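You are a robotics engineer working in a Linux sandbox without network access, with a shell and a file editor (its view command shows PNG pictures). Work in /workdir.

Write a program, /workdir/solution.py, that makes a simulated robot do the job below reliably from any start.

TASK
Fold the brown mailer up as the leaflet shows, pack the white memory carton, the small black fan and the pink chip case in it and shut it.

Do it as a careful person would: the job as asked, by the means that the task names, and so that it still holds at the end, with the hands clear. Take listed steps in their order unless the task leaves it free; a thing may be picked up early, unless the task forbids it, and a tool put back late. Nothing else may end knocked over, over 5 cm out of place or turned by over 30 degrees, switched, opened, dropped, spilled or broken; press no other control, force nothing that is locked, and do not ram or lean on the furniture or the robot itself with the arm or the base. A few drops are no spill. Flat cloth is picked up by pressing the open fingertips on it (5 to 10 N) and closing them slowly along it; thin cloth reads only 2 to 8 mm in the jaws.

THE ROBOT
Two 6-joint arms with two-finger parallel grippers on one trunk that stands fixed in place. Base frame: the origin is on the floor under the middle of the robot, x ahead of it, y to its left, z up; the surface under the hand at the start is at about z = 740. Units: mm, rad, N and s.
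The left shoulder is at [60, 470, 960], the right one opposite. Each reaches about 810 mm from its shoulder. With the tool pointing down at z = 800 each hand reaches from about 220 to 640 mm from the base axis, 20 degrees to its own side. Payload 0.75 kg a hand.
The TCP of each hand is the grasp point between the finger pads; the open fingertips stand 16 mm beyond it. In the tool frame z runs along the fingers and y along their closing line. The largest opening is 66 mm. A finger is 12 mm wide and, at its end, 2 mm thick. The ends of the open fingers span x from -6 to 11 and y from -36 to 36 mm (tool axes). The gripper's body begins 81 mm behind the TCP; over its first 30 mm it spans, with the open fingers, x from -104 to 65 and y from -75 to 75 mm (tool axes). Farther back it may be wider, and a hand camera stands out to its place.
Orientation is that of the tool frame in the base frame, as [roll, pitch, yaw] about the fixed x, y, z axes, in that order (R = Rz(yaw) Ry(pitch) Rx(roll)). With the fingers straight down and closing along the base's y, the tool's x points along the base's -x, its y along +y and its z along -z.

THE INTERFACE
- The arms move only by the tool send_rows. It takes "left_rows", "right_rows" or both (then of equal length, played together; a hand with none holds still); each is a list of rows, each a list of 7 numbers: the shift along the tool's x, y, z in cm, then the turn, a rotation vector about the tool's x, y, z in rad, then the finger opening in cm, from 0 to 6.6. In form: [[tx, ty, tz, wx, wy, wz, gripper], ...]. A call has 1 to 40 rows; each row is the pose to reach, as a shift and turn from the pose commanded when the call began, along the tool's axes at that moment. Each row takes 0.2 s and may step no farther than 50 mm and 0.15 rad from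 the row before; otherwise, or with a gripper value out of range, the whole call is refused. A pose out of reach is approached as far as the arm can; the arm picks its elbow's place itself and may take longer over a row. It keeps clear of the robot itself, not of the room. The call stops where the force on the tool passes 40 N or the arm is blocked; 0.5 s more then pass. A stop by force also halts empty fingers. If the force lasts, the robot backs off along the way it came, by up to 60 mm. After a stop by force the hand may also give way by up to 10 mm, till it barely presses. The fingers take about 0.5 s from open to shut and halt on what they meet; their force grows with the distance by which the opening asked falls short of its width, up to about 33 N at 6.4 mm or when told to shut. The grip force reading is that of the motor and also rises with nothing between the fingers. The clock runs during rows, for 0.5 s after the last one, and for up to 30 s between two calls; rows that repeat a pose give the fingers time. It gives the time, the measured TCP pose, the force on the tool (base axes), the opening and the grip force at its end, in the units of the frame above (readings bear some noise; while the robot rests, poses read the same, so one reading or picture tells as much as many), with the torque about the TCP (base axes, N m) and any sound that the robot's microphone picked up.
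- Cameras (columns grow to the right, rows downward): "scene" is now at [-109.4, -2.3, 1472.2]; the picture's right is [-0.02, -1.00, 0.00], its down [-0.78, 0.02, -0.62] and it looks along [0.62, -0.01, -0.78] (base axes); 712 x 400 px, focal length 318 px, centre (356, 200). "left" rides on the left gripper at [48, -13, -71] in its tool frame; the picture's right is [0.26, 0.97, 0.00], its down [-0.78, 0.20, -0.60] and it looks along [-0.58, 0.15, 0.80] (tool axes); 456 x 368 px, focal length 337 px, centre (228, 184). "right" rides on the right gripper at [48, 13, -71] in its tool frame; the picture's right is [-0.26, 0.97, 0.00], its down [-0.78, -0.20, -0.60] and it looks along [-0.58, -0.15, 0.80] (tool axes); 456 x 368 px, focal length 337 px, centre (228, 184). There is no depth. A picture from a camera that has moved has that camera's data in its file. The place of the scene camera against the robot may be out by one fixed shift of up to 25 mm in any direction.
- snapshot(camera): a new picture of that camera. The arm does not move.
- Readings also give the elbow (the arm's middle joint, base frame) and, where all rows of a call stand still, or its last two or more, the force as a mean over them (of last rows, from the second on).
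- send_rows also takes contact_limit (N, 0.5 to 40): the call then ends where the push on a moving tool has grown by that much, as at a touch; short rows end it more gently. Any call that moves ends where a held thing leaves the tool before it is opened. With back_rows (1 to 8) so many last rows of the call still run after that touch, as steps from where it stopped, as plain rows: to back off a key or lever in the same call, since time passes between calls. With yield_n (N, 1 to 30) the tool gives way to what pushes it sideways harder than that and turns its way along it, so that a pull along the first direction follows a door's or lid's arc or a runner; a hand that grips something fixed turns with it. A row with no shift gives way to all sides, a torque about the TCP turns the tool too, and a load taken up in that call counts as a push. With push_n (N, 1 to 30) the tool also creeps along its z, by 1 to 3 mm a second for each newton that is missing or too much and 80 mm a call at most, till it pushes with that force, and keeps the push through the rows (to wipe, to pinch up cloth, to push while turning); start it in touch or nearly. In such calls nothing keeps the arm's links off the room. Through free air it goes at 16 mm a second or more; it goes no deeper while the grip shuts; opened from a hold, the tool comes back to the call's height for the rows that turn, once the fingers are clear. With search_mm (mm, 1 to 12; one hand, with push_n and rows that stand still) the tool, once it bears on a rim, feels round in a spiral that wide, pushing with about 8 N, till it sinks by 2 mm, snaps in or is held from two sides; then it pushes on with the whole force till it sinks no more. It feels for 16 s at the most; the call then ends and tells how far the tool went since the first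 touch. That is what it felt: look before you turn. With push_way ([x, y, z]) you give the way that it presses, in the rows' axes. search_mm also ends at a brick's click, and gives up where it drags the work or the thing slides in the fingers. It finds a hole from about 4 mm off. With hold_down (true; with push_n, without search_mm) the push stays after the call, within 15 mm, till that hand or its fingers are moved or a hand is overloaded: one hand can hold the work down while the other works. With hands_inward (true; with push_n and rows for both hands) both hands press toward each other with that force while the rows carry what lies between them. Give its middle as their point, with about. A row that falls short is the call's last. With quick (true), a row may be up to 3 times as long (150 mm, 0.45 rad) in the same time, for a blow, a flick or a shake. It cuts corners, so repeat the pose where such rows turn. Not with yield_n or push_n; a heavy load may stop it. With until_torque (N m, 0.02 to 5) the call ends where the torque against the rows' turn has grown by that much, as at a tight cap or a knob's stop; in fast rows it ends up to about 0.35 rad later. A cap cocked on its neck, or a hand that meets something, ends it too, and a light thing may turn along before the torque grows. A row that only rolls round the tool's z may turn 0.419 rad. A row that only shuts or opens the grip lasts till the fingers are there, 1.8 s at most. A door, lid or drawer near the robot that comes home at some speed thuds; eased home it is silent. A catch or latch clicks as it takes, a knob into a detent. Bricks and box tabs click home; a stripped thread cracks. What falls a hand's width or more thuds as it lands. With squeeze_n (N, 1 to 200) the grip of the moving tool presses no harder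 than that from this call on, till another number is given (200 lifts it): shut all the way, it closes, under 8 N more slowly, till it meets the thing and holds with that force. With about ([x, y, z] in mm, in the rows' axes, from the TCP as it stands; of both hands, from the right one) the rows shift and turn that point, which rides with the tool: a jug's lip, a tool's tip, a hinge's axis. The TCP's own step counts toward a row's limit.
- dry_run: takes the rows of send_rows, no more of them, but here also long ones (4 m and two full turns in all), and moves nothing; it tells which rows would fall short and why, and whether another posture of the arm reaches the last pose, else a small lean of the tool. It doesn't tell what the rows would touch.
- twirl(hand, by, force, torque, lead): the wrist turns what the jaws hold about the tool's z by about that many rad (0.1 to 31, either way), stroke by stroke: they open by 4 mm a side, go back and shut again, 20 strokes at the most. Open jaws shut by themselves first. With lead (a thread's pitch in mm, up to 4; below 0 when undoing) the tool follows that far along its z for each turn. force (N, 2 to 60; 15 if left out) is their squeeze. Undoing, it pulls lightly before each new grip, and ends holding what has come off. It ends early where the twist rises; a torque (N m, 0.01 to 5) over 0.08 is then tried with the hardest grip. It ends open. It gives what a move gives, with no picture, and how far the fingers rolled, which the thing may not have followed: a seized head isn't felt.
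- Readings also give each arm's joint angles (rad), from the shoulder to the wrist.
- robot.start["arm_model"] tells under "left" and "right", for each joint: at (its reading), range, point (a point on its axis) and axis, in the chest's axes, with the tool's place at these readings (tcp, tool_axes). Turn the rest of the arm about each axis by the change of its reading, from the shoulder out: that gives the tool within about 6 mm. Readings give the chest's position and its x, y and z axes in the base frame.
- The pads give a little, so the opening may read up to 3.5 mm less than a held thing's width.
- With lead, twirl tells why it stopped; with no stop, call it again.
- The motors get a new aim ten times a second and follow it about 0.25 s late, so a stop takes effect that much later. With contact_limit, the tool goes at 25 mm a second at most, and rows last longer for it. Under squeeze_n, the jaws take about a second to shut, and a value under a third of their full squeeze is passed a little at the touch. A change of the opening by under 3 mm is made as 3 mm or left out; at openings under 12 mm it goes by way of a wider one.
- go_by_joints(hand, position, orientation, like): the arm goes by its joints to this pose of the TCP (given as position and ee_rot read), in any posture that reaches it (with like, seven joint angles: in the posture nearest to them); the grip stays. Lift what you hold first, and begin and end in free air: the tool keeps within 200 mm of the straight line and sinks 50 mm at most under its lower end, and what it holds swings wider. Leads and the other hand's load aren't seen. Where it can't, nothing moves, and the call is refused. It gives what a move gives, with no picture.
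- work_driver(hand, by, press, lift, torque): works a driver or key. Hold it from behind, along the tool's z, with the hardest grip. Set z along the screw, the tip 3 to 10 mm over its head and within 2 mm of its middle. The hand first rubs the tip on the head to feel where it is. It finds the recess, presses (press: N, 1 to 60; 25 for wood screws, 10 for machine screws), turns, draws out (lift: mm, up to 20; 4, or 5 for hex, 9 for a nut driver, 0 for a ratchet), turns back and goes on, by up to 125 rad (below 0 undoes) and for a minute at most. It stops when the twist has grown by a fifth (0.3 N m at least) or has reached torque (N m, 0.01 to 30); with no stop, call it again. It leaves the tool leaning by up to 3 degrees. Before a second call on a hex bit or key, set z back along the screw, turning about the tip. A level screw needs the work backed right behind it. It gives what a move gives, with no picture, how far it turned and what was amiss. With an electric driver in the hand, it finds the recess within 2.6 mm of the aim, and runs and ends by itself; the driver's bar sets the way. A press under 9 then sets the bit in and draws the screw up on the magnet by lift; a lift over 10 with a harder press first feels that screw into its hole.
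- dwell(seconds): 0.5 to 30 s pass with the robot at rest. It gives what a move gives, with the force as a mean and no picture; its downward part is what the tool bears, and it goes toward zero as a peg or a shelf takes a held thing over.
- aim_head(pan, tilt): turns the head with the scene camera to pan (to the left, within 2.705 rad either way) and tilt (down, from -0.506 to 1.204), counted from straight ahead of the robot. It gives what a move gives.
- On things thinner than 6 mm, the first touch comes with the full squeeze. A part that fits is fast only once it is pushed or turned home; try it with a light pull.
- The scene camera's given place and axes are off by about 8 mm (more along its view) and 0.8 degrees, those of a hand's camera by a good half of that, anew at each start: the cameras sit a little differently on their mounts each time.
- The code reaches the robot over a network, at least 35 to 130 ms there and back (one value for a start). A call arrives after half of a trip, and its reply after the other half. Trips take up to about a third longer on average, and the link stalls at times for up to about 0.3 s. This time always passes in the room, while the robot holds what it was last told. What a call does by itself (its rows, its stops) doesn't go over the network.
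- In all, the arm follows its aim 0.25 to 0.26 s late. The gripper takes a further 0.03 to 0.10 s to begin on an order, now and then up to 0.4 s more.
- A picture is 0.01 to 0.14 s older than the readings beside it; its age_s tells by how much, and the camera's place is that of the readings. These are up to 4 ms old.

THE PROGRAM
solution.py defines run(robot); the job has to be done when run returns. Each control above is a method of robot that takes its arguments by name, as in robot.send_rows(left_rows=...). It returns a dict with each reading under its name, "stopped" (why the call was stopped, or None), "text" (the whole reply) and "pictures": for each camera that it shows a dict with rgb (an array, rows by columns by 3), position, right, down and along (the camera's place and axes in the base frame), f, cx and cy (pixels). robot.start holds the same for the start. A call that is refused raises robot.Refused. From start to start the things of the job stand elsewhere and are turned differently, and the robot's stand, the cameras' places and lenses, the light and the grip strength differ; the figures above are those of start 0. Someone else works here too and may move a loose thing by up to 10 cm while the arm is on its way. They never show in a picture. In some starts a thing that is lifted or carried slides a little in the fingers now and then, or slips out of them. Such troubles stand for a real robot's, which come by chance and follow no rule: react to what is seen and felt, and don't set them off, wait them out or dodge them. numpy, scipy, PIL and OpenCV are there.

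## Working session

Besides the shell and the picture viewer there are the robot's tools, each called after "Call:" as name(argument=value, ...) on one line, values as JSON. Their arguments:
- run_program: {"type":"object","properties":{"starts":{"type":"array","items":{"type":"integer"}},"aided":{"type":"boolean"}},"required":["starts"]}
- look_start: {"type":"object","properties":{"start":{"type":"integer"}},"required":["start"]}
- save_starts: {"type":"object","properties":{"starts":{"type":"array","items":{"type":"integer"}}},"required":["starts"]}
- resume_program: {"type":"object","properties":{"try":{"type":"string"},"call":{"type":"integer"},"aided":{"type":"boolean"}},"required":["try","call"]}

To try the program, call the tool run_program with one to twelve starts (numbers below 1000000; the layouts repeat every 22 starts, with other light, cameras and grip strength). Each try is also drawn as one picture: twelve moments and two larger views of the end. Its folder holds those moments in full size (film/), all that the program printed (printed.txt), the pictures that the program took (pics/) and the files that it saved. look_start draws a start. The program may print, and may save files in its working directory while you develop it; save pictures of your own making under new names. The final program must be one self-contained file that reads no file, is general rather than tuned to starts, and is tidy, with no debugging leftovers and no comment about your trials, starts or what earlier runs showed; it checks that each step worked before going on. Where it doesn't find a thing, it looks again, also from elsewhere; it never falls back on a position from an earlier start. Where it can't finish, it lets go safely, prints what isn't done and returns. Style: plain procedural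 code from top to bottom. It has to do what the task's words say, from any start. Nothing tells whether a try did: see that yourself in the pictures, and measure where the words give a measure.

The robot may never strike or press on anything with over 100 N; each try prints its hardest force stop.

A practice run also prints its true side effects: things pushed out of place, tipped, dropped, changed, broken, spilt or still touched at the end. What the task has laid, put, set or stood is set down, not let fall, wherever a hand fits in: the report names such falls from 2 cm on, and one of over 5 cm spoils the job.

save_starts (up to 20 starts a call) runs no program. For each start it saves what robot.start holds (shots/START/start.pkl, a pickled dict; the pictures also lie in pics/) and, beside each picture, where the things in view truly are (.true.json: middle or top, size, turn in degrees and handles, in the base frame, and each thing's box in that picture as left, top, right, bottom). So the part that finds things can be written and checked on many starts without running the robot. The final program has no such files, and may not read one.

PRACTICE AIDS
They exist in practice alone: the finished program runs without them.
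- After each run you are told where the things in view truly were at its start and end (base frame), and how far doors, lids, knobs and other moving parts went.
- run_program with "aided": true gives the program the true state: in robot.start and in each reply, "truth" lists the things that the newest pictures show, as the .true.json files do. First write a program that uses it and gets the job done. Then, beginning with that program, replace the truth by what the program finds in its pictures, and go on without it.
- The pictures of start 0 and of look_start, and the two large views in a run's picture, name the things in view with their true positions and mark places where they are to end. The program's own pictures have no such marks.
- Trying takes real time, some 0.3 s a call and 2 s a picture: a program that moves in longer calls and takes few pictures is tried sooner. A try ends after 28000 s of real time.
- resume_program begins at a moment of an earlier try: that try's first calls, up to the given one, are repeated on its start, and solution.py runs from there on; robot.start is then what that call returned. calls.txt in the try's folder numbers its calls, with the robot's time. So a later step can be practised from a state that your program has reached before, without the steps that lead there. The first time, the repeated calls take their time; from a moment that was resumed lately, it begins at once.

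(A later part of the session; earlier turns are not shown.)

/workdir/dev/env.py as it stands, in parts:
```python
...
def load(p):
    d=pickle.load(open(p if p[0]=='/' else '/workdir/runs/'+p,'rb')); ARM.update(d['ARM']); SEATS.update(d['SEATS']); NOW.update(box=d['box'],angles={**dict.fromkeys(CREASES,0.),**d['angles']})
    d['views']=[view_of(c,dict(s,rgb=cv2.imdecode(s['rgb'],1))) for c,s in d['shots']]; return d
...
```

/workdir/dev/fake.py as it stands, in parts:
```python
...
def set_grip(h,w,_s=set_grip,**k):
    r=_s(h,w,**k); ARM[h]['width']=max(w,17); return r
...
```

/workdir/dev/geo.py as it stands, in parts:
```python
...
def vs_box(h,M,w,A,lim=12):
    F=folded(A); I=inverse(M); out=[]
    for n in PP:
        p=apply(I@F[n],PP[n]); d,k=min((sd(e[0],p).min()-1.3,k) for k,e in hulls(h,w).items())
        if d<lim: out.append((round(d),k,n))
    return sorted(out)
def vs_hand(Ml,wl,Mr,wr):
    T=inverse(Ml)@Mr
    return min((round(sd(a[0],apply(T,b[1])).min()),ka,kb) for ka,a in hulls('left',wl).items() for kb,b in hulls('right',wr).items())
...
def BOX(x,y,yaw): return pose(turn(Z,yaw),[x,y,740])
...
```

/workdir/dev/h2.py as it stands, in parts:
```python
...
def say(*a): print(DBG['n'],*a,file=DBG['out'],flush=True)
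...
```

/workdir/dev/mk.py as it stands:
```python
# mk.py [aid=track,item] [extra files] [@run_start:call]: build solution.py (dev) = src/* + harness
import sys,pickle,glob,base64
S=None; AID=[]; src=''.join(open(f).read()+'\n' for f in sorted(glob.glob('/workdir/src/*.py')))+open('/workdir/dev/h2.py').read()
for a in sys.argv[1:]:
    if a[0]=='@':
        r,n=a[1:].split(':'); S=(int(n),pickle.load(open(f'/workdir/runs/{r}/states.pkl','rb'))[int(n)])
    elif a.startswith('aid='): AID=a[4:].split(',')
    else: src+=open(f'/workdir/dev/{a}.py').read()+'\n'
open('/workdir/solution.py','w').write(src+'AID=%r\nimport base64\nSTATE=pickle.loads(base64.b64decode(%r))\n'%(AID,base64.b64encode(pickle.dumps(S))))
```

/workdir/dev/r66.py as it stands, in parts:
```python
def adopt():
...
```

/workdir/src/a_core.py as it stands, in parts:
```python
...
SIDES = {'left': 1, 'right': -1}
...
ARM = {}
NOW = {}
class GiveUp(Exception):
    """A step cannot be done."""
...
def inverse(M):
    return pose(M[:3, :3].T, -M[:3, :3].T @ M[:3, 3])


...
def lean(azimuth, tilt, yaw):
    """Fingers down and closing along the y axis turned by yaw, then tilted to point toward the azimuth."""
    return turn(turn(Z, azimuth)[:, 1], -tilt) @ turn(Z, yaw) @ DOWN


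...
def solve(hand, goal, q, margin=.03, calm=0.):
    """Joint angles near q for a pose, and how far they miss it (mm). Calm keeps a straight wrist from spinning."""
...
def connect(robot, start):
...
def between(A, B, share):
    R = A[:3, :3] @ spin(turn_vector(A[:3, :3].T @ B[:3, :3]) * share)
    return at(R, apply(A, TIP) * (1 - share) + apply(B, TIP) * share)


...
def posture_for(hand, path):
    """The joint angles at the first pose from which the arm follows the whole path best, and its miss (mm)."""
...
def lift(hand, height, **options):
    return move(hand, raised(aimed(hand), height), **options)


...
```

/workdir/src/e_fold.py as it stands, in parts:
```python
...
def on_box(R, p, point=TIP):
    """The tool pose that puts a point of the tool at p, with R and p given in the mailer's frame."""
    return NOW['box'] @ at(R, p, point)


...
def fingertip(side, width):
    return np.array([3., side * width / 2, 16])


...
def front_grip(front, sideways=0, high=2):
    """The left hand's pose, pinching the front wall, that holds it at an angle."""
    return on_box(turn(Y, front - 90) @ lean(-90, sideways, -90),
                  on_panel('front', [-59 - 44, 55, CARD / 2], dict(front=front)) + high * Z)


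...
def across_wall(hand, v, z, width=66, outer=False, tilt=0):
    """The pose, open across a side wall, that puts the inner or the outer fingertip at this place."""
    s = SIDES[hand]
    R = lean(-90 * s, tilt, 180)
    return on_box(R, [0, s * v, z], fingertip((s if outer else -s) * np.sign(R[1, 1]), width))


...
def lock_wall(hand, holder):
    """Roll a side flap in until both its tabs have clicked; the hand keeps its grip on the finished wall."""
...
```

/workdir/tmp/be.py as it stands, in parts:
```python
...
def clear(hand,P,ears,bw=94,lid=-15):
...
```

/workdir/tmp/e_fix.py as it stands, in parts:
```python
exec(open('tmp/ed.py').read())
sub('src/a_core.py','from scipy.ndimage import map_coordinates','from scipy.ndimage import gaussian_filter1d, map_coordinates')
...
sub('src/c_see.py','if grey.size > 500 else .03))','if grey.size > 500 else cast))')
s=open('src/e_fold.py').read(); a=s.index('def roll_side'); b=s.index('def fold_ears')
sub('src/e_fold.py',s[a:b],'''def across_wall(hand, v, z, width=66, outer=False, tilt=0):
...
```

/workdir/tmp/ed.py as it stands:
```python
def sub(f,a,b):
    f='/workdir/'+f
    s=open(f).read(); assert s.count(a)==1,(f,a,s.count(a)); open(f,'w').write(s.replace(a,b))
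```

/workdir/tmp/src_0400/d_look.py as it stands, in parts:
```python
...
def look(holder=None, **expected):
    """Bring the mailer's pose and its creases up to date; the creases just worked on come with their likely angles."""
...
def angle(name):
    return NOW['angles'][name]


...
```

```bash
cd /workdir; cat dev/geo.py | head -80; cat > tmp/curl.py <<'E'
import sys,glob,pickle
exec(open('/workdir/dev/geo.py').read())
for f in sorted(glob.glob('/workdir/src/[c-g]_*.py')): exec(open(f).read())
class R0: pass
S=pickle.load(open(f'/workdir/shots/3/start.pkl','rb')); NOW.clear(); connect(R0(),S)
np.set_printoptions(precision=2,suppress=True,linewidth=200)
print(ARM['left']['range'].T)
for hand,box in (('left',BOX(365,105,-5)),('right',BOX(355,92,0))):
    NOW['box']=box
    for T in (35,25,15):
        path = [across_wall(hand, v, z, outer=True, tilt=tilt*T/35) for v, z, tilt in ((200, 100, 35), (170, 34, 35), (130, 36, 35), (115, 42, 35), (103, 45, 35), (103, 49, 15), (105, 52, 0))]+[across_wall(hand,62,28)]
        q,m=posture_for(hand,path); print(hand,T,m)
        for a,b in zip(path,path[1:]):
            print('   ',q)
            for s in np.linspace(0,1,6)[1:]: q,e=solve(hand,between(a,b,s),q,calm=6)
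        print('   ',q,e)
E
python3 tmp/curl.py
```

```text
# offline clearance / reach tool
import sys,pickle,itertools
exec(open('/workdir/src/a_core.py').read()); exec(open('/workdir/src/b_mailer.py').read())
from scipy.spatial import ConvexHull
np.set_printoptions(precision=1,suppress=True,linewidth=200)
connect(None,pickle.load(open('/workdir/shots/6/start.pkl','rb')))
def boxv(x,y,z): return list(itertools.product(x,y,z))
def parts(h,w):
    s=-1 if h=='left' else 1; P={}
    for n,k in (('f+',1),('f-',-1)):
        P[n]=[(x,k*(w/2+y),z) for xs,ys,z in (((-2,8),(0,2.5),16),((-27,24),(3,24),-46)) for x in xs for y in ys]
        P['c'+n]=boxv((-25,20),(k*(w/2+3),k*(w/2+25)),(-46,-81))
    P['body']=boxv((-34,24),(-75,75),(-78,-115)); P['motor']=boxv((-30,25),(-27,27),(-115,-215))
    P['cube']=boxv((20,63),(13*s-12,13*s+12),(-60,-86)); P['hous']=boxv((-104,-30),(-28,28),(-82,-138))
    return {k:np.array(v,float) for k,v in P.items()}
_c={}
def hulls(h,w):
    if (h,w) not in _c:
        r={}
        for k,v in parts(h,w).items():
            H=ConvexHull(v); pts=[]
            for t in H.simplices:
                a,b,c=v[t]; n=int(max(np.linalg.norm(a-b),np.linalg.norm(a-c),np.linalg.norm(b-c))/7)+1
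                pts+=[a+(b-a)*i/n+(c-a)*j/n for i in range(n+1) for j in range(n+1-i)]
            r[k]=(H.equations,np.unique(np.round(pts,0),axis=0),v,H.simplices)
        _c[h,w]=r
    return _c[h,w]
def sd(eq,p): return (p@eq[:,:3].T+eq[:,3]).max(1)
PP={}
for n,(_,_,_,o) in PANELS.items():
    o=np.array(o,np.float32); g=[(u,v) for u in np.arange(o[:,0].min(),o[:,0].max(),4) for v in np.arange(o[:,1].min(),o[:,1].max(),4) if cv2.pointPolygonTest(o,(float(u),float(v)),False)>0]
    for a,b in zip(o,np.roll(o,-1,0)): g+=[a+(b-a)*t for t in np.linspace(0,1,int(np.linalg.norm(b-a)/2)+2)]
    PP[n]=np.c_[np.array(g),np.full(len(g),1.3)]
def vs_box(h,M,w,A,lim=12):
    F=folded(A); I=inverse(M); out=[]
    for n in PP:
        p=apply(I@F[n],PP[n]); d,k=min((sd(e[0],p).min()-1.3,k) for k,e in hulls(h,w).items())
        if d<lim: out.append((round(d),k,n))
    return sorted(out)
def vs_hand(Ml,wl,Mr,wr):
    T=inverse(Ml)@Mr
    return min((round(sd(a[0],apply(T,b[1])).min()),ka,kb) for ka,a in hulls('left',wl).items() for kb,b in hulls('right',wr).items())
def vs_room(h,M,w):
    p=np.vstack([apply(M,e[1]) for k,e in hulls(h,w).items() if k[0]!='f']); 
    return round(np.maximum(p[:,0]-180,p[:,2]-833).min()), round(p[:,2].min()-740)
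def ik(h,M,q=None):
    best=None
    az=np.arctan2(M[1,3]-470*SIDES[h],M[0,3]-60)
    seeds=[q] if q is not None else [ARM[h]['q']+[0,.4,0,a,0,b] for a in (0,) for b in (0,1.2,-1.2)]
    for s in seeds:
        r=solve(h,M,np.array(s,float)); 
        if best is None or r[1]<best[1]-.1: best=r
    q,m=best; lo,hi=ARM[h]['range'].T; mg=np.minimum(q-lo,hi-q)
    return q,'miss%.0f'%m if m>.5 else 'ok q%d:%.2f'%(mg.argmin()+1,mg.min())
def BOX(x,y,yaw): return pose(turn(Z,yaw),[x,y,740])
def report(tag,B,A,lim=12,**H):
    s=tag
    for h,(M,w) in H.items(): s+=' | %s %s room%s %s'%(h[0],ik(h,B@M)[1],vs_room(h,B@M,w),str(vs_box(h,M,w,A,lim)).replace("'",''))
    if len(H)==2: s+=' | hh %s'%(vs_hand(*H['left'],*H['right']),)
    print(s.replace("'",''))
def draw(A,views=((180,50),(180,90),(90,5),(180,5)),size=300,**H):
    F=folded(A); polys=[(apply(F[n],np.c_[np.array(o),np.full(len(o),1.3)]),(90,150,200)) for n,(_,_,_,o) in PANELS.items()]
    for h,(M,w) in H.items():
        for k,e in hulls(h,w).items(): polys+=[(apply(M,e[2][t]),(200,120,120) if h=='left' else (120,200,120)) for t in e[3]]
    ims=[]
    for az,el in views:
        d=-(turn(Z,az)@turn(Y,-el))[:,0]; r=unit(np.cross(d,Z)) if el<89 else turn(Z,az)[:,1]; dn=np.cross(d,r); im=np.full((size,size,3),255,np.uint8); s=size/520
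        for p,c in sorted(polys,key=lambda pc:-(pc[0]@d).mean()):
            n=np.cross(p[1]-p[0],p[2]-p[0]); k=.55+.45*abs(unit(n+1e-9)@unit([.3,.5,.8])); q=(np.c_[(p-[30,0,80])@r,(p-[30,0,80])@dn]*s+size/2).round().astype(np.int32)
            cv2.fillPoly(im,[q],tuple(int(k*x) for x in c))
            if c[0]==90: cv2.polylines(im,[q],True,(0,0,0))
        ims.append(im)
    return np.hstack(ims)
def low_finger(R,w=66): return np.array([3,-np.sign(R[2,1])*w/2,16])
def track(h,Ms):
    """best continuous IK along poses: (worst miss, min limit margin, min |q5|)"""
    best=None
    for b in (0,1.5,-1.5,-3):
        q=ARM[h]['q']+[0,.4,0,0,0,b]; q=solve(h,Ms[0],q)[0]; miss=0; mg=9; s=9; lo,hi=ARM[h]['range'].T
        for M in Ms:
[[-3.05 -1.82  0.03 -3.05 -1.83 -3.05]
 [ 3.05  1.22  3.11  3.05  2.2   3.05]]
left 35 9.036981639882447
    [ 0.21  0.2   2.13 -2.33 -0.91 -0.42]
    [ 0.3   0.39  2.14 -2.16 -0.74 -0.58]
    [ 0.41  0.4   2.1  -2.13 -0.7  -0.5 ]
    [ 0.45  0.4   2.08 -2.14 -0.69 -0.45]
    [ 0.48  0.4   2.06 -2.15 -0.68 -0.41]
    [ 0.65  0.41  1.91 -2.79 -0.7   0.3 ]
    [ 0.72  0.48  1.78 -3.02 -0.87  0.55]
    [ 0.68  0.5   1.85 -3.02 -0.78  0.51] 4.176097139930533
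left 25 9.036811995810353
    [ 0.31  0.18  2.1  -2.56 -0.85 -0.16]
    [ 0.4   0.37  2.11 -2.43 -0.66 -0.26]
    [ 0.5   0.39  2.05 -2.44 -0.64 -0.15]
    [ 0.54  0.39  2.02 -2.46 -0.65 -0.09]
    [ 0.57  0.39  2.   -2.47 -0.65 -0.04]
    [ 0.68  0.43  1.87 -2.91 -0.74  0.43]
    [ 0.72  0.48  1.78 -3.02 -0.87  0.55]
    [ 0.68  0.5   1.85 -3.02 -0.78  0.51] 4.176097139930523
left 15 5.103863459295507
    [ 0.42  0.19  2.05  0.33  0.84 -3.02]
    [ 0.5   0.38  2.05  0.38  0.65 -3.02]
    [ 0.59  0.41  1.98  0.38  0.66 -2.93]
    [ 0.62  0.41  1.94  0.36  0.68 -2.88]
    [ 0.65  0.42  1.91  0.35  0.69 -2.84]
    [ 0.72  0.45  1.83  0.13  0.79 -2.6 ]
    [ 0.76  0.49  1.77  0.    0.89 -2.47]
    [ 0.72  0.5   1.84 -0.    0.79 -2.51] 0.011480598764075152
right 35 6.683574165731538
    [ 0.74  0.35  1.89  0.81  0.63 -3.01]
    [ 0.8   0.55  1.8   0.86  0.52 -3.02]
    [ 0.85  0.61  1.69  0.87  0.52 -2.99]
    [ 0.88  0.63  1.63  0.81  0.53 -2.9 ]
    [ 0.89  0.64  1.58  0.77  0.55 -2.84]
    [ 0.98  0.77  1.24  0.19  0.92 -2.26]
    [ 1.03  0.96  0.86  0.    1.32 -2.11]
    [ 1.01  0.91  1.05 -0.    1.18 -2.13] 0.003993501993921624
right 25 0.34519804647718266
    [ 0.8   0.39  1.77  0.46  0.72 -2.65]
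    [ 0.85  0.58  1.7   0.52  0.59 -2.69]
    [ 0.9   0.65  1.55  0.46  0.64 -2.57]
    [ 0.92  0.67  1.48  0.42  0.67 -2.51]
    [ 0.94  0.7   1.43  0.4   0.7  -2.47]
    [ 1.    0.82  1.14  0.12  1.03 -2.2 ]
    [ 1.03  0.96  0.86 -0.    1.32 -2.11]
    [ 1.01  0.91  1.05 -0.    1.18 -2.13] 0.003993502180741467
right 15 0.10727016157823842
    [ 0.86  0.45  1.63  0.22  0.87 -2.41]
    [ 0.9   0.64  1.56  0.24  0.75 -2.4 ]
    [ 0.95  0.72  1.38  0.2   0.83 -2.32]
    [ 0.97  0.75  1.3   0.19  0.88 -2.28]
    [ 0.98  0.78  1.24  0.18  0.91 -2.26]
    [ 1.01  0.87  1.04  0.07  1.14 -2.15]
    [ 1.03  0.96  0.86 -0.    1.32 -2.11]
    [ 1.01  0.91  1.05 -0.    1.18 -2.13] 0.003993502358280638
```

```bash
cd /workdir; cat > tmp/curl.py <<'E'
import sys,glob,pickle
exec(open('/workdir/dev/geo.py').read())
for f in sorted(glob.glob('/workdir/src/[c-g]_*.py')): exec(open(f).read())
np.set_printoptions(precision=2,suppress=True,linewidth=200)
def aw(hand, v, z, width=66, outer=False, tilt=0,k=0,az=0):
    s = SIDES[hand]
    R = lean(-(90+az) * s, tilt, 180+k*s*tilt)
    return on_box(R, [0, s * v, z], fingertip((s if outer else -s) * np.sign(R[1, 1]), width))
for hand,box in (('left',BOX(365,105,-5)),('right',BOX(355,92,0))):
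    NOW['box']=box
    H=front_grip(90,33,0) if hand=='right' else aw('right',94,23,0)
    for T in (30,25):
      for k in (-.8,-.4,0,.4,.8):
       for az in (0,-20):
        path = [aw(hand, v, z, outer=True, tilt=tilt*T/35,k=k,az=az) for v, z, tilt in ((200, 100, 35), (170, 34, 35), (130, 36, 35), (115, 42, 35), (103, 45, 35), (103, 49, 15), (105, 52, 0))]+[aw(hand,62,28)]
        q,m=posture_for(hand,path); lo,hi=ARM[hand]['range'].T; mg=9; w=9; hh=99; bx=[]
        for a,b in zip(path,path[1:]):
            for s in np.linspace(0,1,4): q,e=solve(hand,between(a,b,s),q,calm=6); mg=min(mg,*(q-lo),*(hi-q)); w=min(w,abs(q[4]))
            hh=min(hh,(vs_hand(b,66,H,0) if hand=='left' else vs_hand(H,0,b,66))[0])
            bx+=[x for x in vs_box(hand,inverse(box)@b,66,dict(front=88,back=88,lid=-12,**{'left outer':-5,'right outer':-5})) if x[2] in('lid','tuck','left wing','right wing','back','front')]
        print(hand,T,k,az,'miss %.1f margin %.2f wrist %.2f'%(m,mg,w),'hh',hh,sorted(bx)[:1],q)
E
time python3 tmp/curl.py
```

```text
left 30 -0.8 0 miss 9.0 margin 0.03 wrist 0.61 hh 16 [(8, 'cube', 'left wing')] [ 0.68  0.5   1.85 -3.02 -0.78  0.51]
left 30 -0.8 -20 miss 9.0 margin 0.03 wrist 0.39 hh 16 [(8, 'cube', 'left wing')] [ 0.68  0.5   1.85 -3.02 -0.78  0.51]
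left 30 -0.4 0 miss 9.0 margin 0.03 wrist 0.63 hh 16 [(8, 'cube', 'left wing')] [ 0.68  0.5   1.85 -3.02 -0.78  0.51]
left 30 -0.4 -20 miss 9.0 margin 0.03 wrist 0.40 hh 16 [(8, 'cube', 'left wing')] [ 0.68  0.5   1.85 -3.02 -0.78  0.51]
left 30 0 0 miss 9.0 margin 0.03 wrist 0.65 hh 16 [(8, 'cube', 'left wing')] [ 0.68  0.5   1.85 -3.02 -0.78  0.51]
left 30 0 -20 miss 9.0 margin 0.03 wrist 0.41 hh 16 [(8, 'cube', 'left wing')] [ 0.68  0.5   1.85 -3.02 -0.78  0.51]
left 30 0.4 0 miss 9.0 margin 0.03 wrist 0.67 hh 16 [(6, 'cube', 'left wing')] [ 0.68  0.5   1.85 -3.02 -0.78  0.51]
left 30 0.4 -20 miss 9.0 margin 0.03 wrist 0.42 hh 16 [(8, 'cube', 'left wing')] [ 0.68  0.5   1.85 -3.02 -0.78  0.51]
left 30 0.8 0 miss 7.2 margin 0.03 wrist 0.68 hh 16 [(3, 'cube', 'left wing')] [ 0.72  0.5   1.84 -0.    0.79 -2.51]
left 30 0.8 -20 miss 9.3 margin 0.03 wrist 0.44 hh 16 [(8, 'cube', 'left wing')] [ 0.72  0.5   1.84 -0.    0.79 -2.51]
left 25 -0.8 0 miss 9.0 margin 0.03 wrist 0.62 hh 16 [(8, 'cube', 'left wing')] [ 0.68  0.5   1.85 -3.02 -0.78  0.51]
left 25 -0.8 -20 miss 9.0 margin 0.03 wrist 0.41 hh 16 [(8, 'cube', 'left wing')] [ 0.68  0.5   1.85 -3.02 -0.78  0.51]
left 25 -0.4 0 miss 9.0 margin 0.03 wrist 0.63 hh 16 [(8, 'cube', 'left wing')] [ 0.68  0.5   1.85 -3.02 -0.78  0.51]
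left 25 -0.4 -20 miss 9.0 margin 0.03 wrist 0.42 hh 16 [(8, 'cube', 'left wing')] [ 0.68  0.5   1.85 -3.02 -0.78  0.51]
left 25 0 0 miss 9.0 margin 0.03 wrist 0.64 hh 16 [(8, 'cube', 'left wing')] [ 0.68  0.5   1.85 -3.02 -0.78  0.51]
left 25 0 -20 miss 9.0 margin 0.03 wrist 0.43 hh 16 [(8, 'cube', 'left wing')] [ 0.68  0.5   1.85 -3.02 -0.78  0.51]
left 25 0.4 0 miss 9.0 margin 0.03 wrist 0.66 hh 16 [(6, 'cube', 'left wing')] [ 0.72  0.5   1.84 -0.    0.79 -2.51]
left 25 0.4 -20 miss 9.1 margin 0.03 wrist 0.45 hh 16 [(8, 'cube', 'left wing')] [ 0.72  0.5   1.84 -0.    0.79 -2.51]
left 25 0.8 0 miss 5.0 margin 0.03 wrist 0.66 hh 16 [(4, 'cube', 'left wing')] [ 0.72  0.5   1.84 -0.    0.79 -2.51]
left 25 0.8 -20 miss 6.3 margin 0.03 wrist 0.45 hh 16 [(8, 'cube', 'left wing')] [ 0.72  0.5   1.84 -0.    0.79 -2.51]
right 30 -0.8 0 miss 10.1 margin 0.03 wrist 0.51 hh 12 [(8, 'cube', 'lid')] [ 1.01  0.91  1.05 -0.    1.18 -2.13]
right 30 -0.8 -20 miss 5.8 margin 0.03 wrist 0.28 hh 12 [(8, 'cube', 'lid')] [ 1.01  0.91  1.05 -0.    1.18 -2.13]
right 30 -0.4 0 miss 6.3 margin 0.03 wrist 0.53 hh 12 [(8, 'cube', 'lid')] [ 1.01  0.91  1.05 -0.    1.18 -2.13]
right 30 -0.4 -20 miss 0.5 margin 0.13 wrist 0.29 hh 12 [(8, 'cube', 'lid')] [ 1.01  0.91  1.05 -0.    1.18 -2.13]
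right 30 0 0 miss 0.5 margin 0.15 wrist 0.54 hh 12 [(8, 'cube', 'lid')] [ 1.01  0.91  1.05 -0.    1.18 -2.13]
right 30 0 -20 miss 0.5 margin 0.26 wrist 0.31 hh 12 [(8, 'cube', 'lid')] [ 1.01  0.91  1.05 -0.    1.18 -2.13]
right 30 0.4 0 miss 0.4 margin 0.26 wrist 0.55 hh 12 [(6, 'cube', 'right wing')] [ 1.01  0.91  1.05 -0.    1.18 -2.13]
right 30 0.4 -20 miss 0.4 margin 0.26 wrist 0.32 hh 12 [(8, 'cube', 'lid')] [ 1.01  0.91  1.05 -0.    1.18 -2.13]
right 30 0.8 0 miss 0.3 margin 0.26 wrist 0.56 hh 12 [(4, 'cube', 'right wing')] [ 1.01  0.91  1.05 -0.    1.18 -2.13]
right 30 0.8 -20 miss 0.4 margin 0.26 wrist 0.34 hh 12 [(8, 'cube', 'lid')] [ 1.01  0.91  1.05 -0.    1.18 -2.13]
right 25 -0.8 0 miss 5.0 margin 0.03 wrist 0.57 hh 12 [(8, 'cube', 'lid')] [ 1.01  0.91  1.05 -0.    1.18 -2.13]
right 25 -0.8 -20 miss 0.3 margin 0.22 wrist 0.39 hh 12 [(8, 'cube', 'lid')] [ 1.01  0.91  1.05 -0.    1.18 -2.13]
right 25 -0.4 0 miss 0.4 margin 0.18 wrist 0.58 hh 12 [(8, 'cube', 'lid')] [ 1.01  0.91  1.05 -0.    1.18 -2.13]
right 25 -0.4 -20 miss 0.3 margin 0.26 wrist 0.41 hh 12 [(8, 'cube', 'lid')] [ 1.01  0.91  1.05 -0.    1.18 -2.13]
right 25 0 0 miss 0.3 margin 0.26 wrist 0.59 hh 12 [(8, 'cube', 'lid')] [ 1.01  0.91  1.05 -0.    1.18 -2.13]
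right 25 0 -20 miss 0.2 margin 0.26 wrist 0.42 hh 12 [(8, 'cube', 'lid')] [ 1.01  0.91  1.05 -0.    1.18 -2.13]
right 25 0.4 0 miss 0.3 margin 0.26 wrist 0.60 hh 12 [(6, 'cube', 'right wing')] [ 1.01  0.91  1.05 -0.    1.18 -2.13]
right 25 0.4 -20 miss 0.2 margin 0.26 wrist 0.43 hh 12 [(8, 'cube', 'lid')] [ 1.01  0.91  1.05 -0.    1.18 -2.13]
right 25 0.8 0 miss 0.2 margin 0.26 wrist 0.61 hh 12 [(4, 'cube', 'right wing')] [ 1.01  0.91  1.05 -0.    1.18 -2.13]
right 25 0.8 -20 miss 0.2 margin 0.26 wrist 0.44 hh 12 [(8, 'cube', 'lid')] [ 1.01  0.91  1.05 -0.    1.18 -2.13]
real	0m6.974s
user	0m7.105s
sys	0m0.055s
```

```bash
cd /workdir; python3 - <<'E'
exec(open('tmp/ed.py').read())
sub('src/e_fold.py',"    R = lean(-90 * s, tilt, 180)\n","    R = lean(-90 * s, tilt, 180 + .7 * s * tilt)\n")
sub('src/e_fold.py',"(200, 100, 35), (170, 34, 35), (130, 36, 35), (115, 42, 35), (103, 45, 35), (103, 49, 15), (105, 52, 0))]","(180, 110, 15), (160, 40, 26), (130, 41, 26), (115, 45, 26), (103, 47, 26), (103, 50, 12), (105, 52, 0))]")
E
python3 dev/fake.py -f -c 3 | grep -i 'roll\|squeeze\|give\|^3' & python3 dev/fake.py -f 3 | grep -i 'roll\|squeeze\|give\|^3'; wait; python3 dev/mk.py r66 r66a @084_start66:272
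```

```text
3 t 801 [240,(290,140,-3),(396,160,-15),(368,160,-8),(415,140,-23),(402,130,-22),(355,92,0),(365,105,-5),(360,80,44),('m',13,0),('f',18,0),('c',13,0),(360,85,-5),(408,96,0)]
3 t 798 [240,(290,140,-3),(396,160,-15),(368,160,-8),(415,140,-23),(402,130,-22),(355,92,0),(365,105,-5),(360,80,44),('m',13,0),('f',18,0),('c',13,0),(360,85,-5),(408,96,0)]
    roll_side<roll_side<lock_wall right hand (11, 'hous', 'body')
    roll_side<roll_side<lock_wall left limit q6
    roll_side<roll_side<lock_wall left hand (16, 'body', 'body')
```

Call:
resume_program(try="084_start66", call=272, aided=true)

```text
start 66: the program ran to its end; ended at 891 s after 141 calls; force stops 0; side effects: none; picture: runs/086_start66/film.png
truly, at the start (base frame, mm): brown mailer middle [340.0, 214.0, 741.0], turned -112.0 degrees; white memory carton middle [369.0, -131.0, 756.0], turned -86.0 degrees; brown mailer inside top [343.0, 213.0, 743.0], turned -112.0 degrees; small black fan middle [285.0, -137.0, 756.0], turned -82.0 degrees; pink chip case middle [451.0, -126.0, 756.0], turned -91.0 degrees; brown mailer left back ear middle [468.0, 293.0, 741.0], turned to 0.0 degrees (shut 90.0, open 0.0); brown mailer left wall top middle [402.0, 367.0, 741.0], turned to 0.0 degrees (shut 90.0, open 0.0); brown mailer left inner wall middle [415.0, 399.0, 741.0], turned to 0.0 degrees (shut 90.0, open 0.0); brown mailer left outer wall middle [389.0, 335.0, 741.0], turned to -0.0 degrees (shut 90.0, open 0.0); brown mailer left lid wing middle [548.0, 248.0, 741.0], turned to 0.0 degrees (shut 90.0, open 0.0); brown mailer back wall middle [424.0, 180.0, 741.0], turned to -0.0 degrees (shut 90.0, open 0.0); brown mailer left front ear middle [303.0, 360.0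, 741.0], turned to -0.0 degrees (shut 90.0, open 0.0); brown mailer lid middle [506.0, 147.0, 741.0], turned to -0.0 degrees (shut 90.0, open 0.0); blue t-shirt middle [652.0, 508.0, 784.0], its own corners (two of the hem, then the upper outer ends) [[558.0, 500.0, 743.0], [662.0, 526.0, 742.0], [571.0, 383.0, 752.0], [584.0, 567.0, 741.0]], the middle of its top edge [761.0, 476.0, 744.0], 12% lying open; brown mailer front wall middle [256.0, 248.0, 741.0], turned to 0.0 degrees (shut 90.0, open 0.0); brown mailer tuck flap middle [585.0, 114.0, 741.0], turned to -0.0 degrees (shut 90.0, open 0.0)
truly, at the end (base frame, mm): brown mailer middle [363.0, 86.0, 741.0], turned -93.0 degrees; white memory carton middle [363.0, 38.0, 751.0], turned 179.0 degrees; brown mailer inside top [367.0, 86.0, 743.0], turned -93.0 degrees; small black fan middle [372.0, 127.0, 751.0], turned 177.0 degrees; pink chip case middle [362.0, 81.0, 751.0], turned 177.0 degrees; brown mailer right lid wing middle [430.0, -29.0, 861.0], turned to -1.2 degrees (shut 90.0, open 0.0); brown mailer left lid wing middle [444.0, 191.0, 860.0], turned to -1.3 degrees (shut 90.0, open 0.0); brown mailer right wall top middle [357.0, -9.0, 805.0], turned to 82.6 degrees (shut 90.0, open 0.0); brown mailer left wall top middle [369.0, 181.0, 805.0], turned to 81.0 degrees (shut 90.0, open 0.0); order board middle [369.0, -132.0, 744.0], turned -86.0 degrees; brown mailer left front ear middle [336.0, 183.0, 772.0], turned to 89.6 degrees (shut 90.0, open 0.0); brown mailer right outer wall middle [357.0, -13.0, 773.0], turned to 89.6 degrees (shut 90.0, open 0.0); brown mailer left outer wall middle [369.0, 184.0, 773.0], turned to 89.6 degrees (shut 90.0, open 0.0); brown mailer right inner wall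 middle [357.0, -5.0, 774.0], turned to 96.7 degrees (shut 90.0, open 0.0); brown mailer left inner wall middle [368.0, 177.0, 775.0], turned to 98.3 degrees (shut 90.0, open 0.0); brown mailer left back ear middle [401.0, 179.0, 772.0], turned to 89.6 degrees (shut 90.0, open 0.0)
truly, parts that move: brown mailer left back ear turns from 90 (shut) to 0 (open) degrees: 0 at the start, -75.1 to 161.8 on the way, 89.6 at the end; brown mailer left wall top turns from 90 (shut) to 0 (open) degrees: 0 at the start, -0.2 to 99.1 on the way, 81 at the end; brown mailer left inner wall turns from 90 (shut) to 0 (open) degrees: 0 at the start, 0 to 111.1 on the way, 98.3 at the end; brown mailer left outer wall turns from 90 (shut) to 0 (open) degrees: -0 at the start, -0 to 90.6 on the way, 89.6 at the end; brown mailer left lid wing turns from 90 (shut) to 0 (open) degrees: 0 at the start, -2.3 to 6.4 on the way, -1.3 at the end; brown mailer back wall turns from 90 (shut) to 0 (open) degrees: -0 at the start, -0 to 161.4 on the way, 90.4 at the end; brown mailer left front ear turns from 90 (shut) to 0 (open) degrees: -0 at the start, -0.8 to 165.7 on the way, 89.6 at the end; brown mailer lid turns from 90 (shut) to 0 (open) degrees: -0 at the start, -54.8 to 89.7 on the way, -15.5 at the end
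```

```bash
cd /workdir; cut -c1-170 runs/086_start66/out.txt | awk 'NR<=22 || /BEFORE/{f=1} /PACKED|STOP|HEARD|GIVE/{print;next} f&&(NR<=22||g){print} /BEFORE/{g=1;print}' | head -90
```

```text
275 adopt:8 l -1,98,17 g8.6/18 F2,-1,-8 Lo=90 Ro=90 Ri=100 Li=111 Rf=90 Lf=90 Rt=81 Lb=90 Lt=69 Rb=90 fw=90 bw=91 lid=-16 box-2,3,0,t2
275 adopt:8 r -6,-92,17 g8.6/20 F-0,-2,10  box-2,3,0,t2
275 TRUE {'Lo': 90.0, 'Ro': 90.4, 'Ri': 99.7, 'Li': 110.7, 'Rf': 89.9, 'Lf': 89.6, 'Rt': 80.6, 'Lb': 89.6, 'Lt': 69.3, 'Rb': 89.9, 'fw': 89.8, 'bw': 90.7, 'Rw': -1.2, 'Lw
276 squeeze_wall:2 l 1,89,17 g30.7/0 F-5,4,3 Li=87 box-2,3,0,t0
277 squeeze_wall:3 l -3,98,20 g8.2/19 F8,-9,-6 Li=111 box-4,3,1,t1
278 squeeze_wall:4 l -3,99,20 g8.2/20 F8,-8,-6  box-4,4,1,t1
279 HEARD heard: click, click
279 squeeze_wall:7 l -2,99,15 g9.2/6 F1,-1,9 Li=100 Lt=80 box-4,4,1,t0
280 squeeze_wall:8 l -4,99,17 g8.6/20 F1,-1,-7  box-5,4,1,t1
281 let_go_of_wall:1 r -6,-90,17 g29.4/0 F3,4,0  box-5,4,1,t1
282 let_go_of_wall:2 r -28,-173,121 g29.4/0 F4,11,-2  box-5,4,1,t1
285 pack_all:3 l -82,47,19 g8.6/20 F6,-6,-3  box-13,-17,49,t1
286 let_go_of_wall:1 l 1,100,19 g30.4/0 F-1,-8,-4  box-1,5,0,t0
287 let_go_of_wall:2 l -16,177,147 g30.4/0 F-1,-8,-2  box-1,5,0,t0
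293 LOOK 1 pack_all:5 t674 (356,81,43) was box-1,5,0,t0 fw=90 bw=89 lid=-14 | err   True 1s
296 ITEM 2 pick:3 memory carton [ 372.  -134.4  748. ] 93 0.68 err (array([ 2.6, -0.2,  0. ]), -1)
297 close_in:9 r -136,-169,102 g65.3/0 F-6,-1,2  
298 close_in:10e0.8 r -136,-167,76 g65.3/0 F2,-1,3  
299 ITEM 3 close_in:12 memory carton [ 367.  -134.2  748. ] 93 0.74 err (array([-2.4, -0. ,  0. ]), -1)
299 ITEM 4 gaps_beside:4 fan [ 287. -139.  748.] 92 0.47 err (array([ 1.6, -0.2,  0. ]), -5)
299 ITEM 5 gaps_beside:4 chip case [369.  -79.6 748. ] 82 0.42 err (array([-82.4,  49. ,   0. ]), -7)
301 pick:9e1.2 r -141,-164,38 g59.4/0 F-9,1,2  
317 PACKED m [  0.7 -38.2   3. ] 180 t0 f [-204.6 -111.1    8. ] -126 t0 c [ -77.5 -218.5    8. ] -135 t0
342 PACKED m [  0.7 -38.2   3. ] 180 t0 f [ 0.9 29.7  3. ] 179 t0 c [ -77.5 -218.5    8. ] -135 t0
374 PACKED m [  1.7 -54.4   3. ] -176 t0 f [ 4.1 50.3  3. ] 175 t0 c [-0.6 -5.   3. ] 180 t0
379 BEFORE m [  1.7 -54.4   3. ] -176 f [ 4.1 50.3  3. ] 175 c [-0.6 -5.   3. ] 180
380 take_wall:3 l -10,151,128 g34.0/0 F2,4,1  
382 take_wall:4e0.9 l 1,94,75 g34.0/0 F1,8,1  
383 take_wall:5 l -1,94,38 g34.0/0 F-0,-1,3  
384 take_wall:6 l -1,95,37 g8.6/20 F1,3,4  
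385 gather_items:2 l 75,63,38 g8.6/20 F-0,8,3  box7,-3,-47,t0
387 LOOK 18 gather_items:3 t846 (363,83,-3) was box4,-1,1,t0  | err   True 1s
388 take_wall:3 r -11,-151,131 g34.0/0 F-2,-4,2  
389 take_wall:4e1.4 r -1,-94,74 g34.0/0 F1,2,3  
390 take_wall:5 r -2,-94,38 g34.0/0 F1,2,3  
391 take_wall:6 r -2,-94,38 g8.6/20 F0,2,7  
392 push_off_wall:2 l 1,96,38 g14.5/0 F0,-1,2  
394 push_off_wall:3e0.8 l -0,95,11 g14.5/0 F1,-1,3  
395 push_off_wall:5 l -1,96,9 g29.4/0 F1,1,3  
396 push_off_wall:5 l -2,96,8 g44.6/0 F0,0,3  
397 push_off_wall:5 l -2,96,8 g8.6/20 F-0,0,6  
398 push_off_wall:2 r -2,-94,38 g14.5/0 F2,5,0  
401 push_off_wall:3e2.6 r 2,-94,11 g14.5/0 F5,8,-4 Ri=97 
402 push_off_wall:5 r 3,-94,13 g29.7/0 F6,12,-4  
403 push_off_wall:5 r 3,-94,13 g43.6/0 F3,4,-5  
404 push_off_wall:5 r 2,-94,14 g8.6/20 F2,4,1  
405 let_go_of_wall:1 l -2,96,8 g30.4/0 F0,-0,2  
406 let_go_of_wall:2 l -22,174,134 g30.4/0 F6,-4,-2  
407 let_go_of_wall:1 r 4,-94,15 g30.4/0 F6,12,-4  box2,1,0,t0
408 let_go_of_wall:2 r -19,-175,135 g30.4/0 F6,10,-1  box2,1,0,t0
413 LOOK 19 gather_items:9 t890 (366,82,-3) was box2,1,0,t0  | err box-1,2,0,t0  True 1s
413 AFTER m [  2.5 -47.9   3. ] -178 f [ 6.8 41.4  3. ] -180 c [-0.7 -5.   3. ] -180
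413 END t 890.0 Lo=90 Ro=90 Ri=97 Li=98 Rf=90 Lf=90 Rt=83 Lb=90 Lt=81 Rb=90 fw=90 bw=90 Rw=-1 Lw=-1 lid=-16 tk=-1
```

View /workdir/runs/086_start66/film.png

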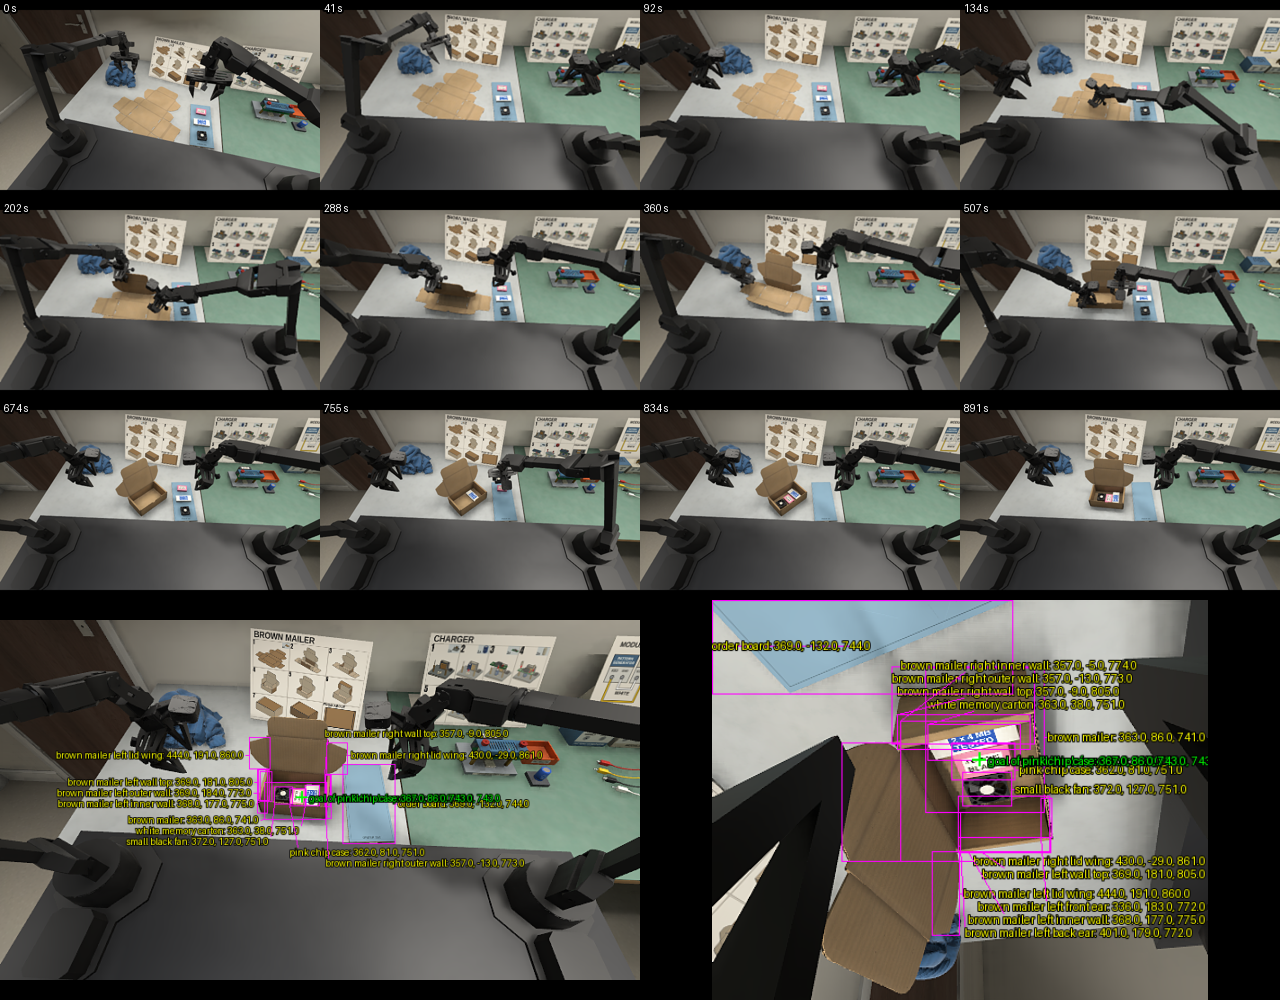

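```bash
cd /workdir; cat > dev/r66b.py <<'E'
def resume():
    adopt()
    locked = {'left outer': 90, 'left top': 82, 'left inner': 98, 'left front ear': 90, 'left back ear': 90}
    set_grip('left',50,rest=2); lift('left',100); look('right',**locked)
    say('SEEN',{k:round(angle(k)) for k in locked})
    def attempts2(t,c=3):
        yield 0
        raise GiveUp(t)
    global attempts
    old=attempts; attempts=lambda t,c=3: attempts2(t) if 'lock' in t else old(t,c)
    lock_wall('left','right')
E
python3 dev/mk.py r66 r66b @084_start66:272
```

```text
(no output)
```

Call:
resume_program(try="084_start66", call=272, aided=true)

```text
start 66: the program ran to its end; ended at 683 s after 21 calls; force stops 0; side effects: mailer right side is still touched; mailer right inner is still touched; mailer left side is still touched; mailer left inner is still touched; picture: runs/087_start66/film.png
truly, at the start (base frame, mm): brown mailer middle [340.0, 214.0, 741.0], turned -112.0 degrees; white memory carton middle [369.0, -131.0, 756.0], turned -86.0 degrees; brown mailer inside top [343.0, 213.0, 743.0], turned -112.0 degrees; small black fan middle [285.0, -137.0, 756.0], turned -82.0 degrees; pink chip case middle [451.0, -126.0, 756.0], turned -91.0 degrees; brown mailer left back ear middle [468.0, 293.0, 741.0], turned to 0.0 degrees (shut 90.0, open 0.0); brown mailer left wall top middle [402.0, 367.0, 741.0], turned to 0.0 degrees (shut 90.0, open 0.0); brown mailer left inner wall middle [415.0, 399.0, 741.0], turned to 0.0 degrees (shut 90.0, open 0.0); brown mailer left outer wall middle [389.0, 335.0, 741.0], turned to -0.0 degrees (shut 90.0, open 0.0); brown mailer left lid wing middle [548.0, 248.0, 741.0], turned to 0.0 degrees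 (shut 90.0, open 0.0); brown mailer back wall middle [424.0, 180.0, 741.0], turned to -0.0 degrees (shut 90.0, open 0.0); brown mailer left front ear middle [303.0, 360.0, 741.0], turned to -0.0 degrees (shut 90.0, open 0.0); brown mailer lid middle [506.0, 147.0, 741.0], turned to -0.0 degrees (shut 90.0, open 0.0); blue t-shirt middle [652.0, 508.0, 784.0], its own corners (two of the hem, then the upper outer ends) [[558.0, 500.0, 743.0], [662.0, 526.0, 742.0], [571.0, 383.0, 752.0], [584.0, 567.0, 741.0]], the middle of its top edge [761.0, 476.0, 744.0], 12% lying open; brown mailer front wall middle [256.0, 248.0, 741.0], turned to 0.0 degrees (shut 90.0, open 0.0); brown mailer tuck flap middle [585.0, 114.0, 741.0], turned to -0.0 degrees (shut 90.0, open 0.0)
truly, at the end (base frame, mm): brown mailer middle [364.0, 106.0, 746.0], turned -94.0 degrees; white memory carton middle [369.0, -132.0, 756.0], turned -86.0 degrees; brown mailer inside top [368.0, 105.0, 747.0], turned -94.0 degrees; small black fan middle [285.0, -137.0, 756.0], turned -82.0 degrees; pink chip case middle [451.0, -126.0, 756.0], turned -91.0 degrees; brown mailer left outer wall middle [371.0, 202.0, 781.0], turned to 89.7 degrees (shut 90.0, open 0.0); brown mailer right outer wall middle [356.0, 7.0, 773.0], turned to 90.4 degrees (shut 90.0, open 0.0); brown mailer right inner wall middle [357.0, 13.0, 775.0], turned to 99.6 degrees (shut 90.0, open 0.0); brown mailer left inner wall middle [371.0, 196.0, 782.0], turned to 99.9 degrees (shut 90.0, open 0.0); brown mailer left front ear middle [338.0, 202.0, 780.0], turned to 89.5 degrees (shut 90.0, open 0.0); brown mailer right wall top middle [356.0, 9.0, 805.0], turned to 80.8 degrees (shut 90.0, open 0.0); brown mailer left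 wall top middle [371.0, 198.0, 813.0], turned to 80.4 degrees (shut 90.0, open 0.0); brown mailer front wall middle [305.0, 109.0, 777.0], turned to 89.6 degrees (shut 90.0, open 0.0); brown mailer back wall middle [422.0, 100.0, 777.0], turned to 90.6 degrees (shut 90.0, open 0.0); brown mailer left lid wing middle [446.0, 205.0, 869.0], turned to -1.3 degrees (shut 90.0, open 0.0); brown mailer right lid wing middle [429.0, -15.0, 860.0], turned to -1.2 degrees (shut 90.0, open 0.0)
truly, parts that move: brown mailer left back ear turns from 90 (shut) to 0 (open) degrees: 0 at the start, 0 to 0 on the way, 0 at the end; brown mailer left wall top turns from 90 (shut) to 0 (open) degrees: 0 at the start, 0 to 80.4 on the way, 80.4 at the end; brown mailer left inner wall turns from 90 (shut) to 0 (open) degrees: 0 at the start, 0 to 111.5 on the way, 99.9 at the end; brown mailer left outer wall turns from 90 (shut) to 0 (open) degrees: -0 at the start, -0 to 90 on the way, 89.7 at the end; brown mailer left lid wing turns from 90 (shut) to 0 (open) degrees: 0 at the start, -1.4 to 0 on the way, -1.3 at the end; brown mailer back wall turns from 90 (shut) to 0 (open) degrees: -0 at the start, -0 to 90.7 on the way, 90.6 at the end; brown mailer left front ear turns from 90 (shut) to 0 (open) degrees: -0 at the start, -0 to 90.2 on the way, 89.5 at the end; brown mailer lid turns from 90 (shut) to 0 (open) degrees: -0 at the start, -15.7 to -0 on the way, -15.7 at the end
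```

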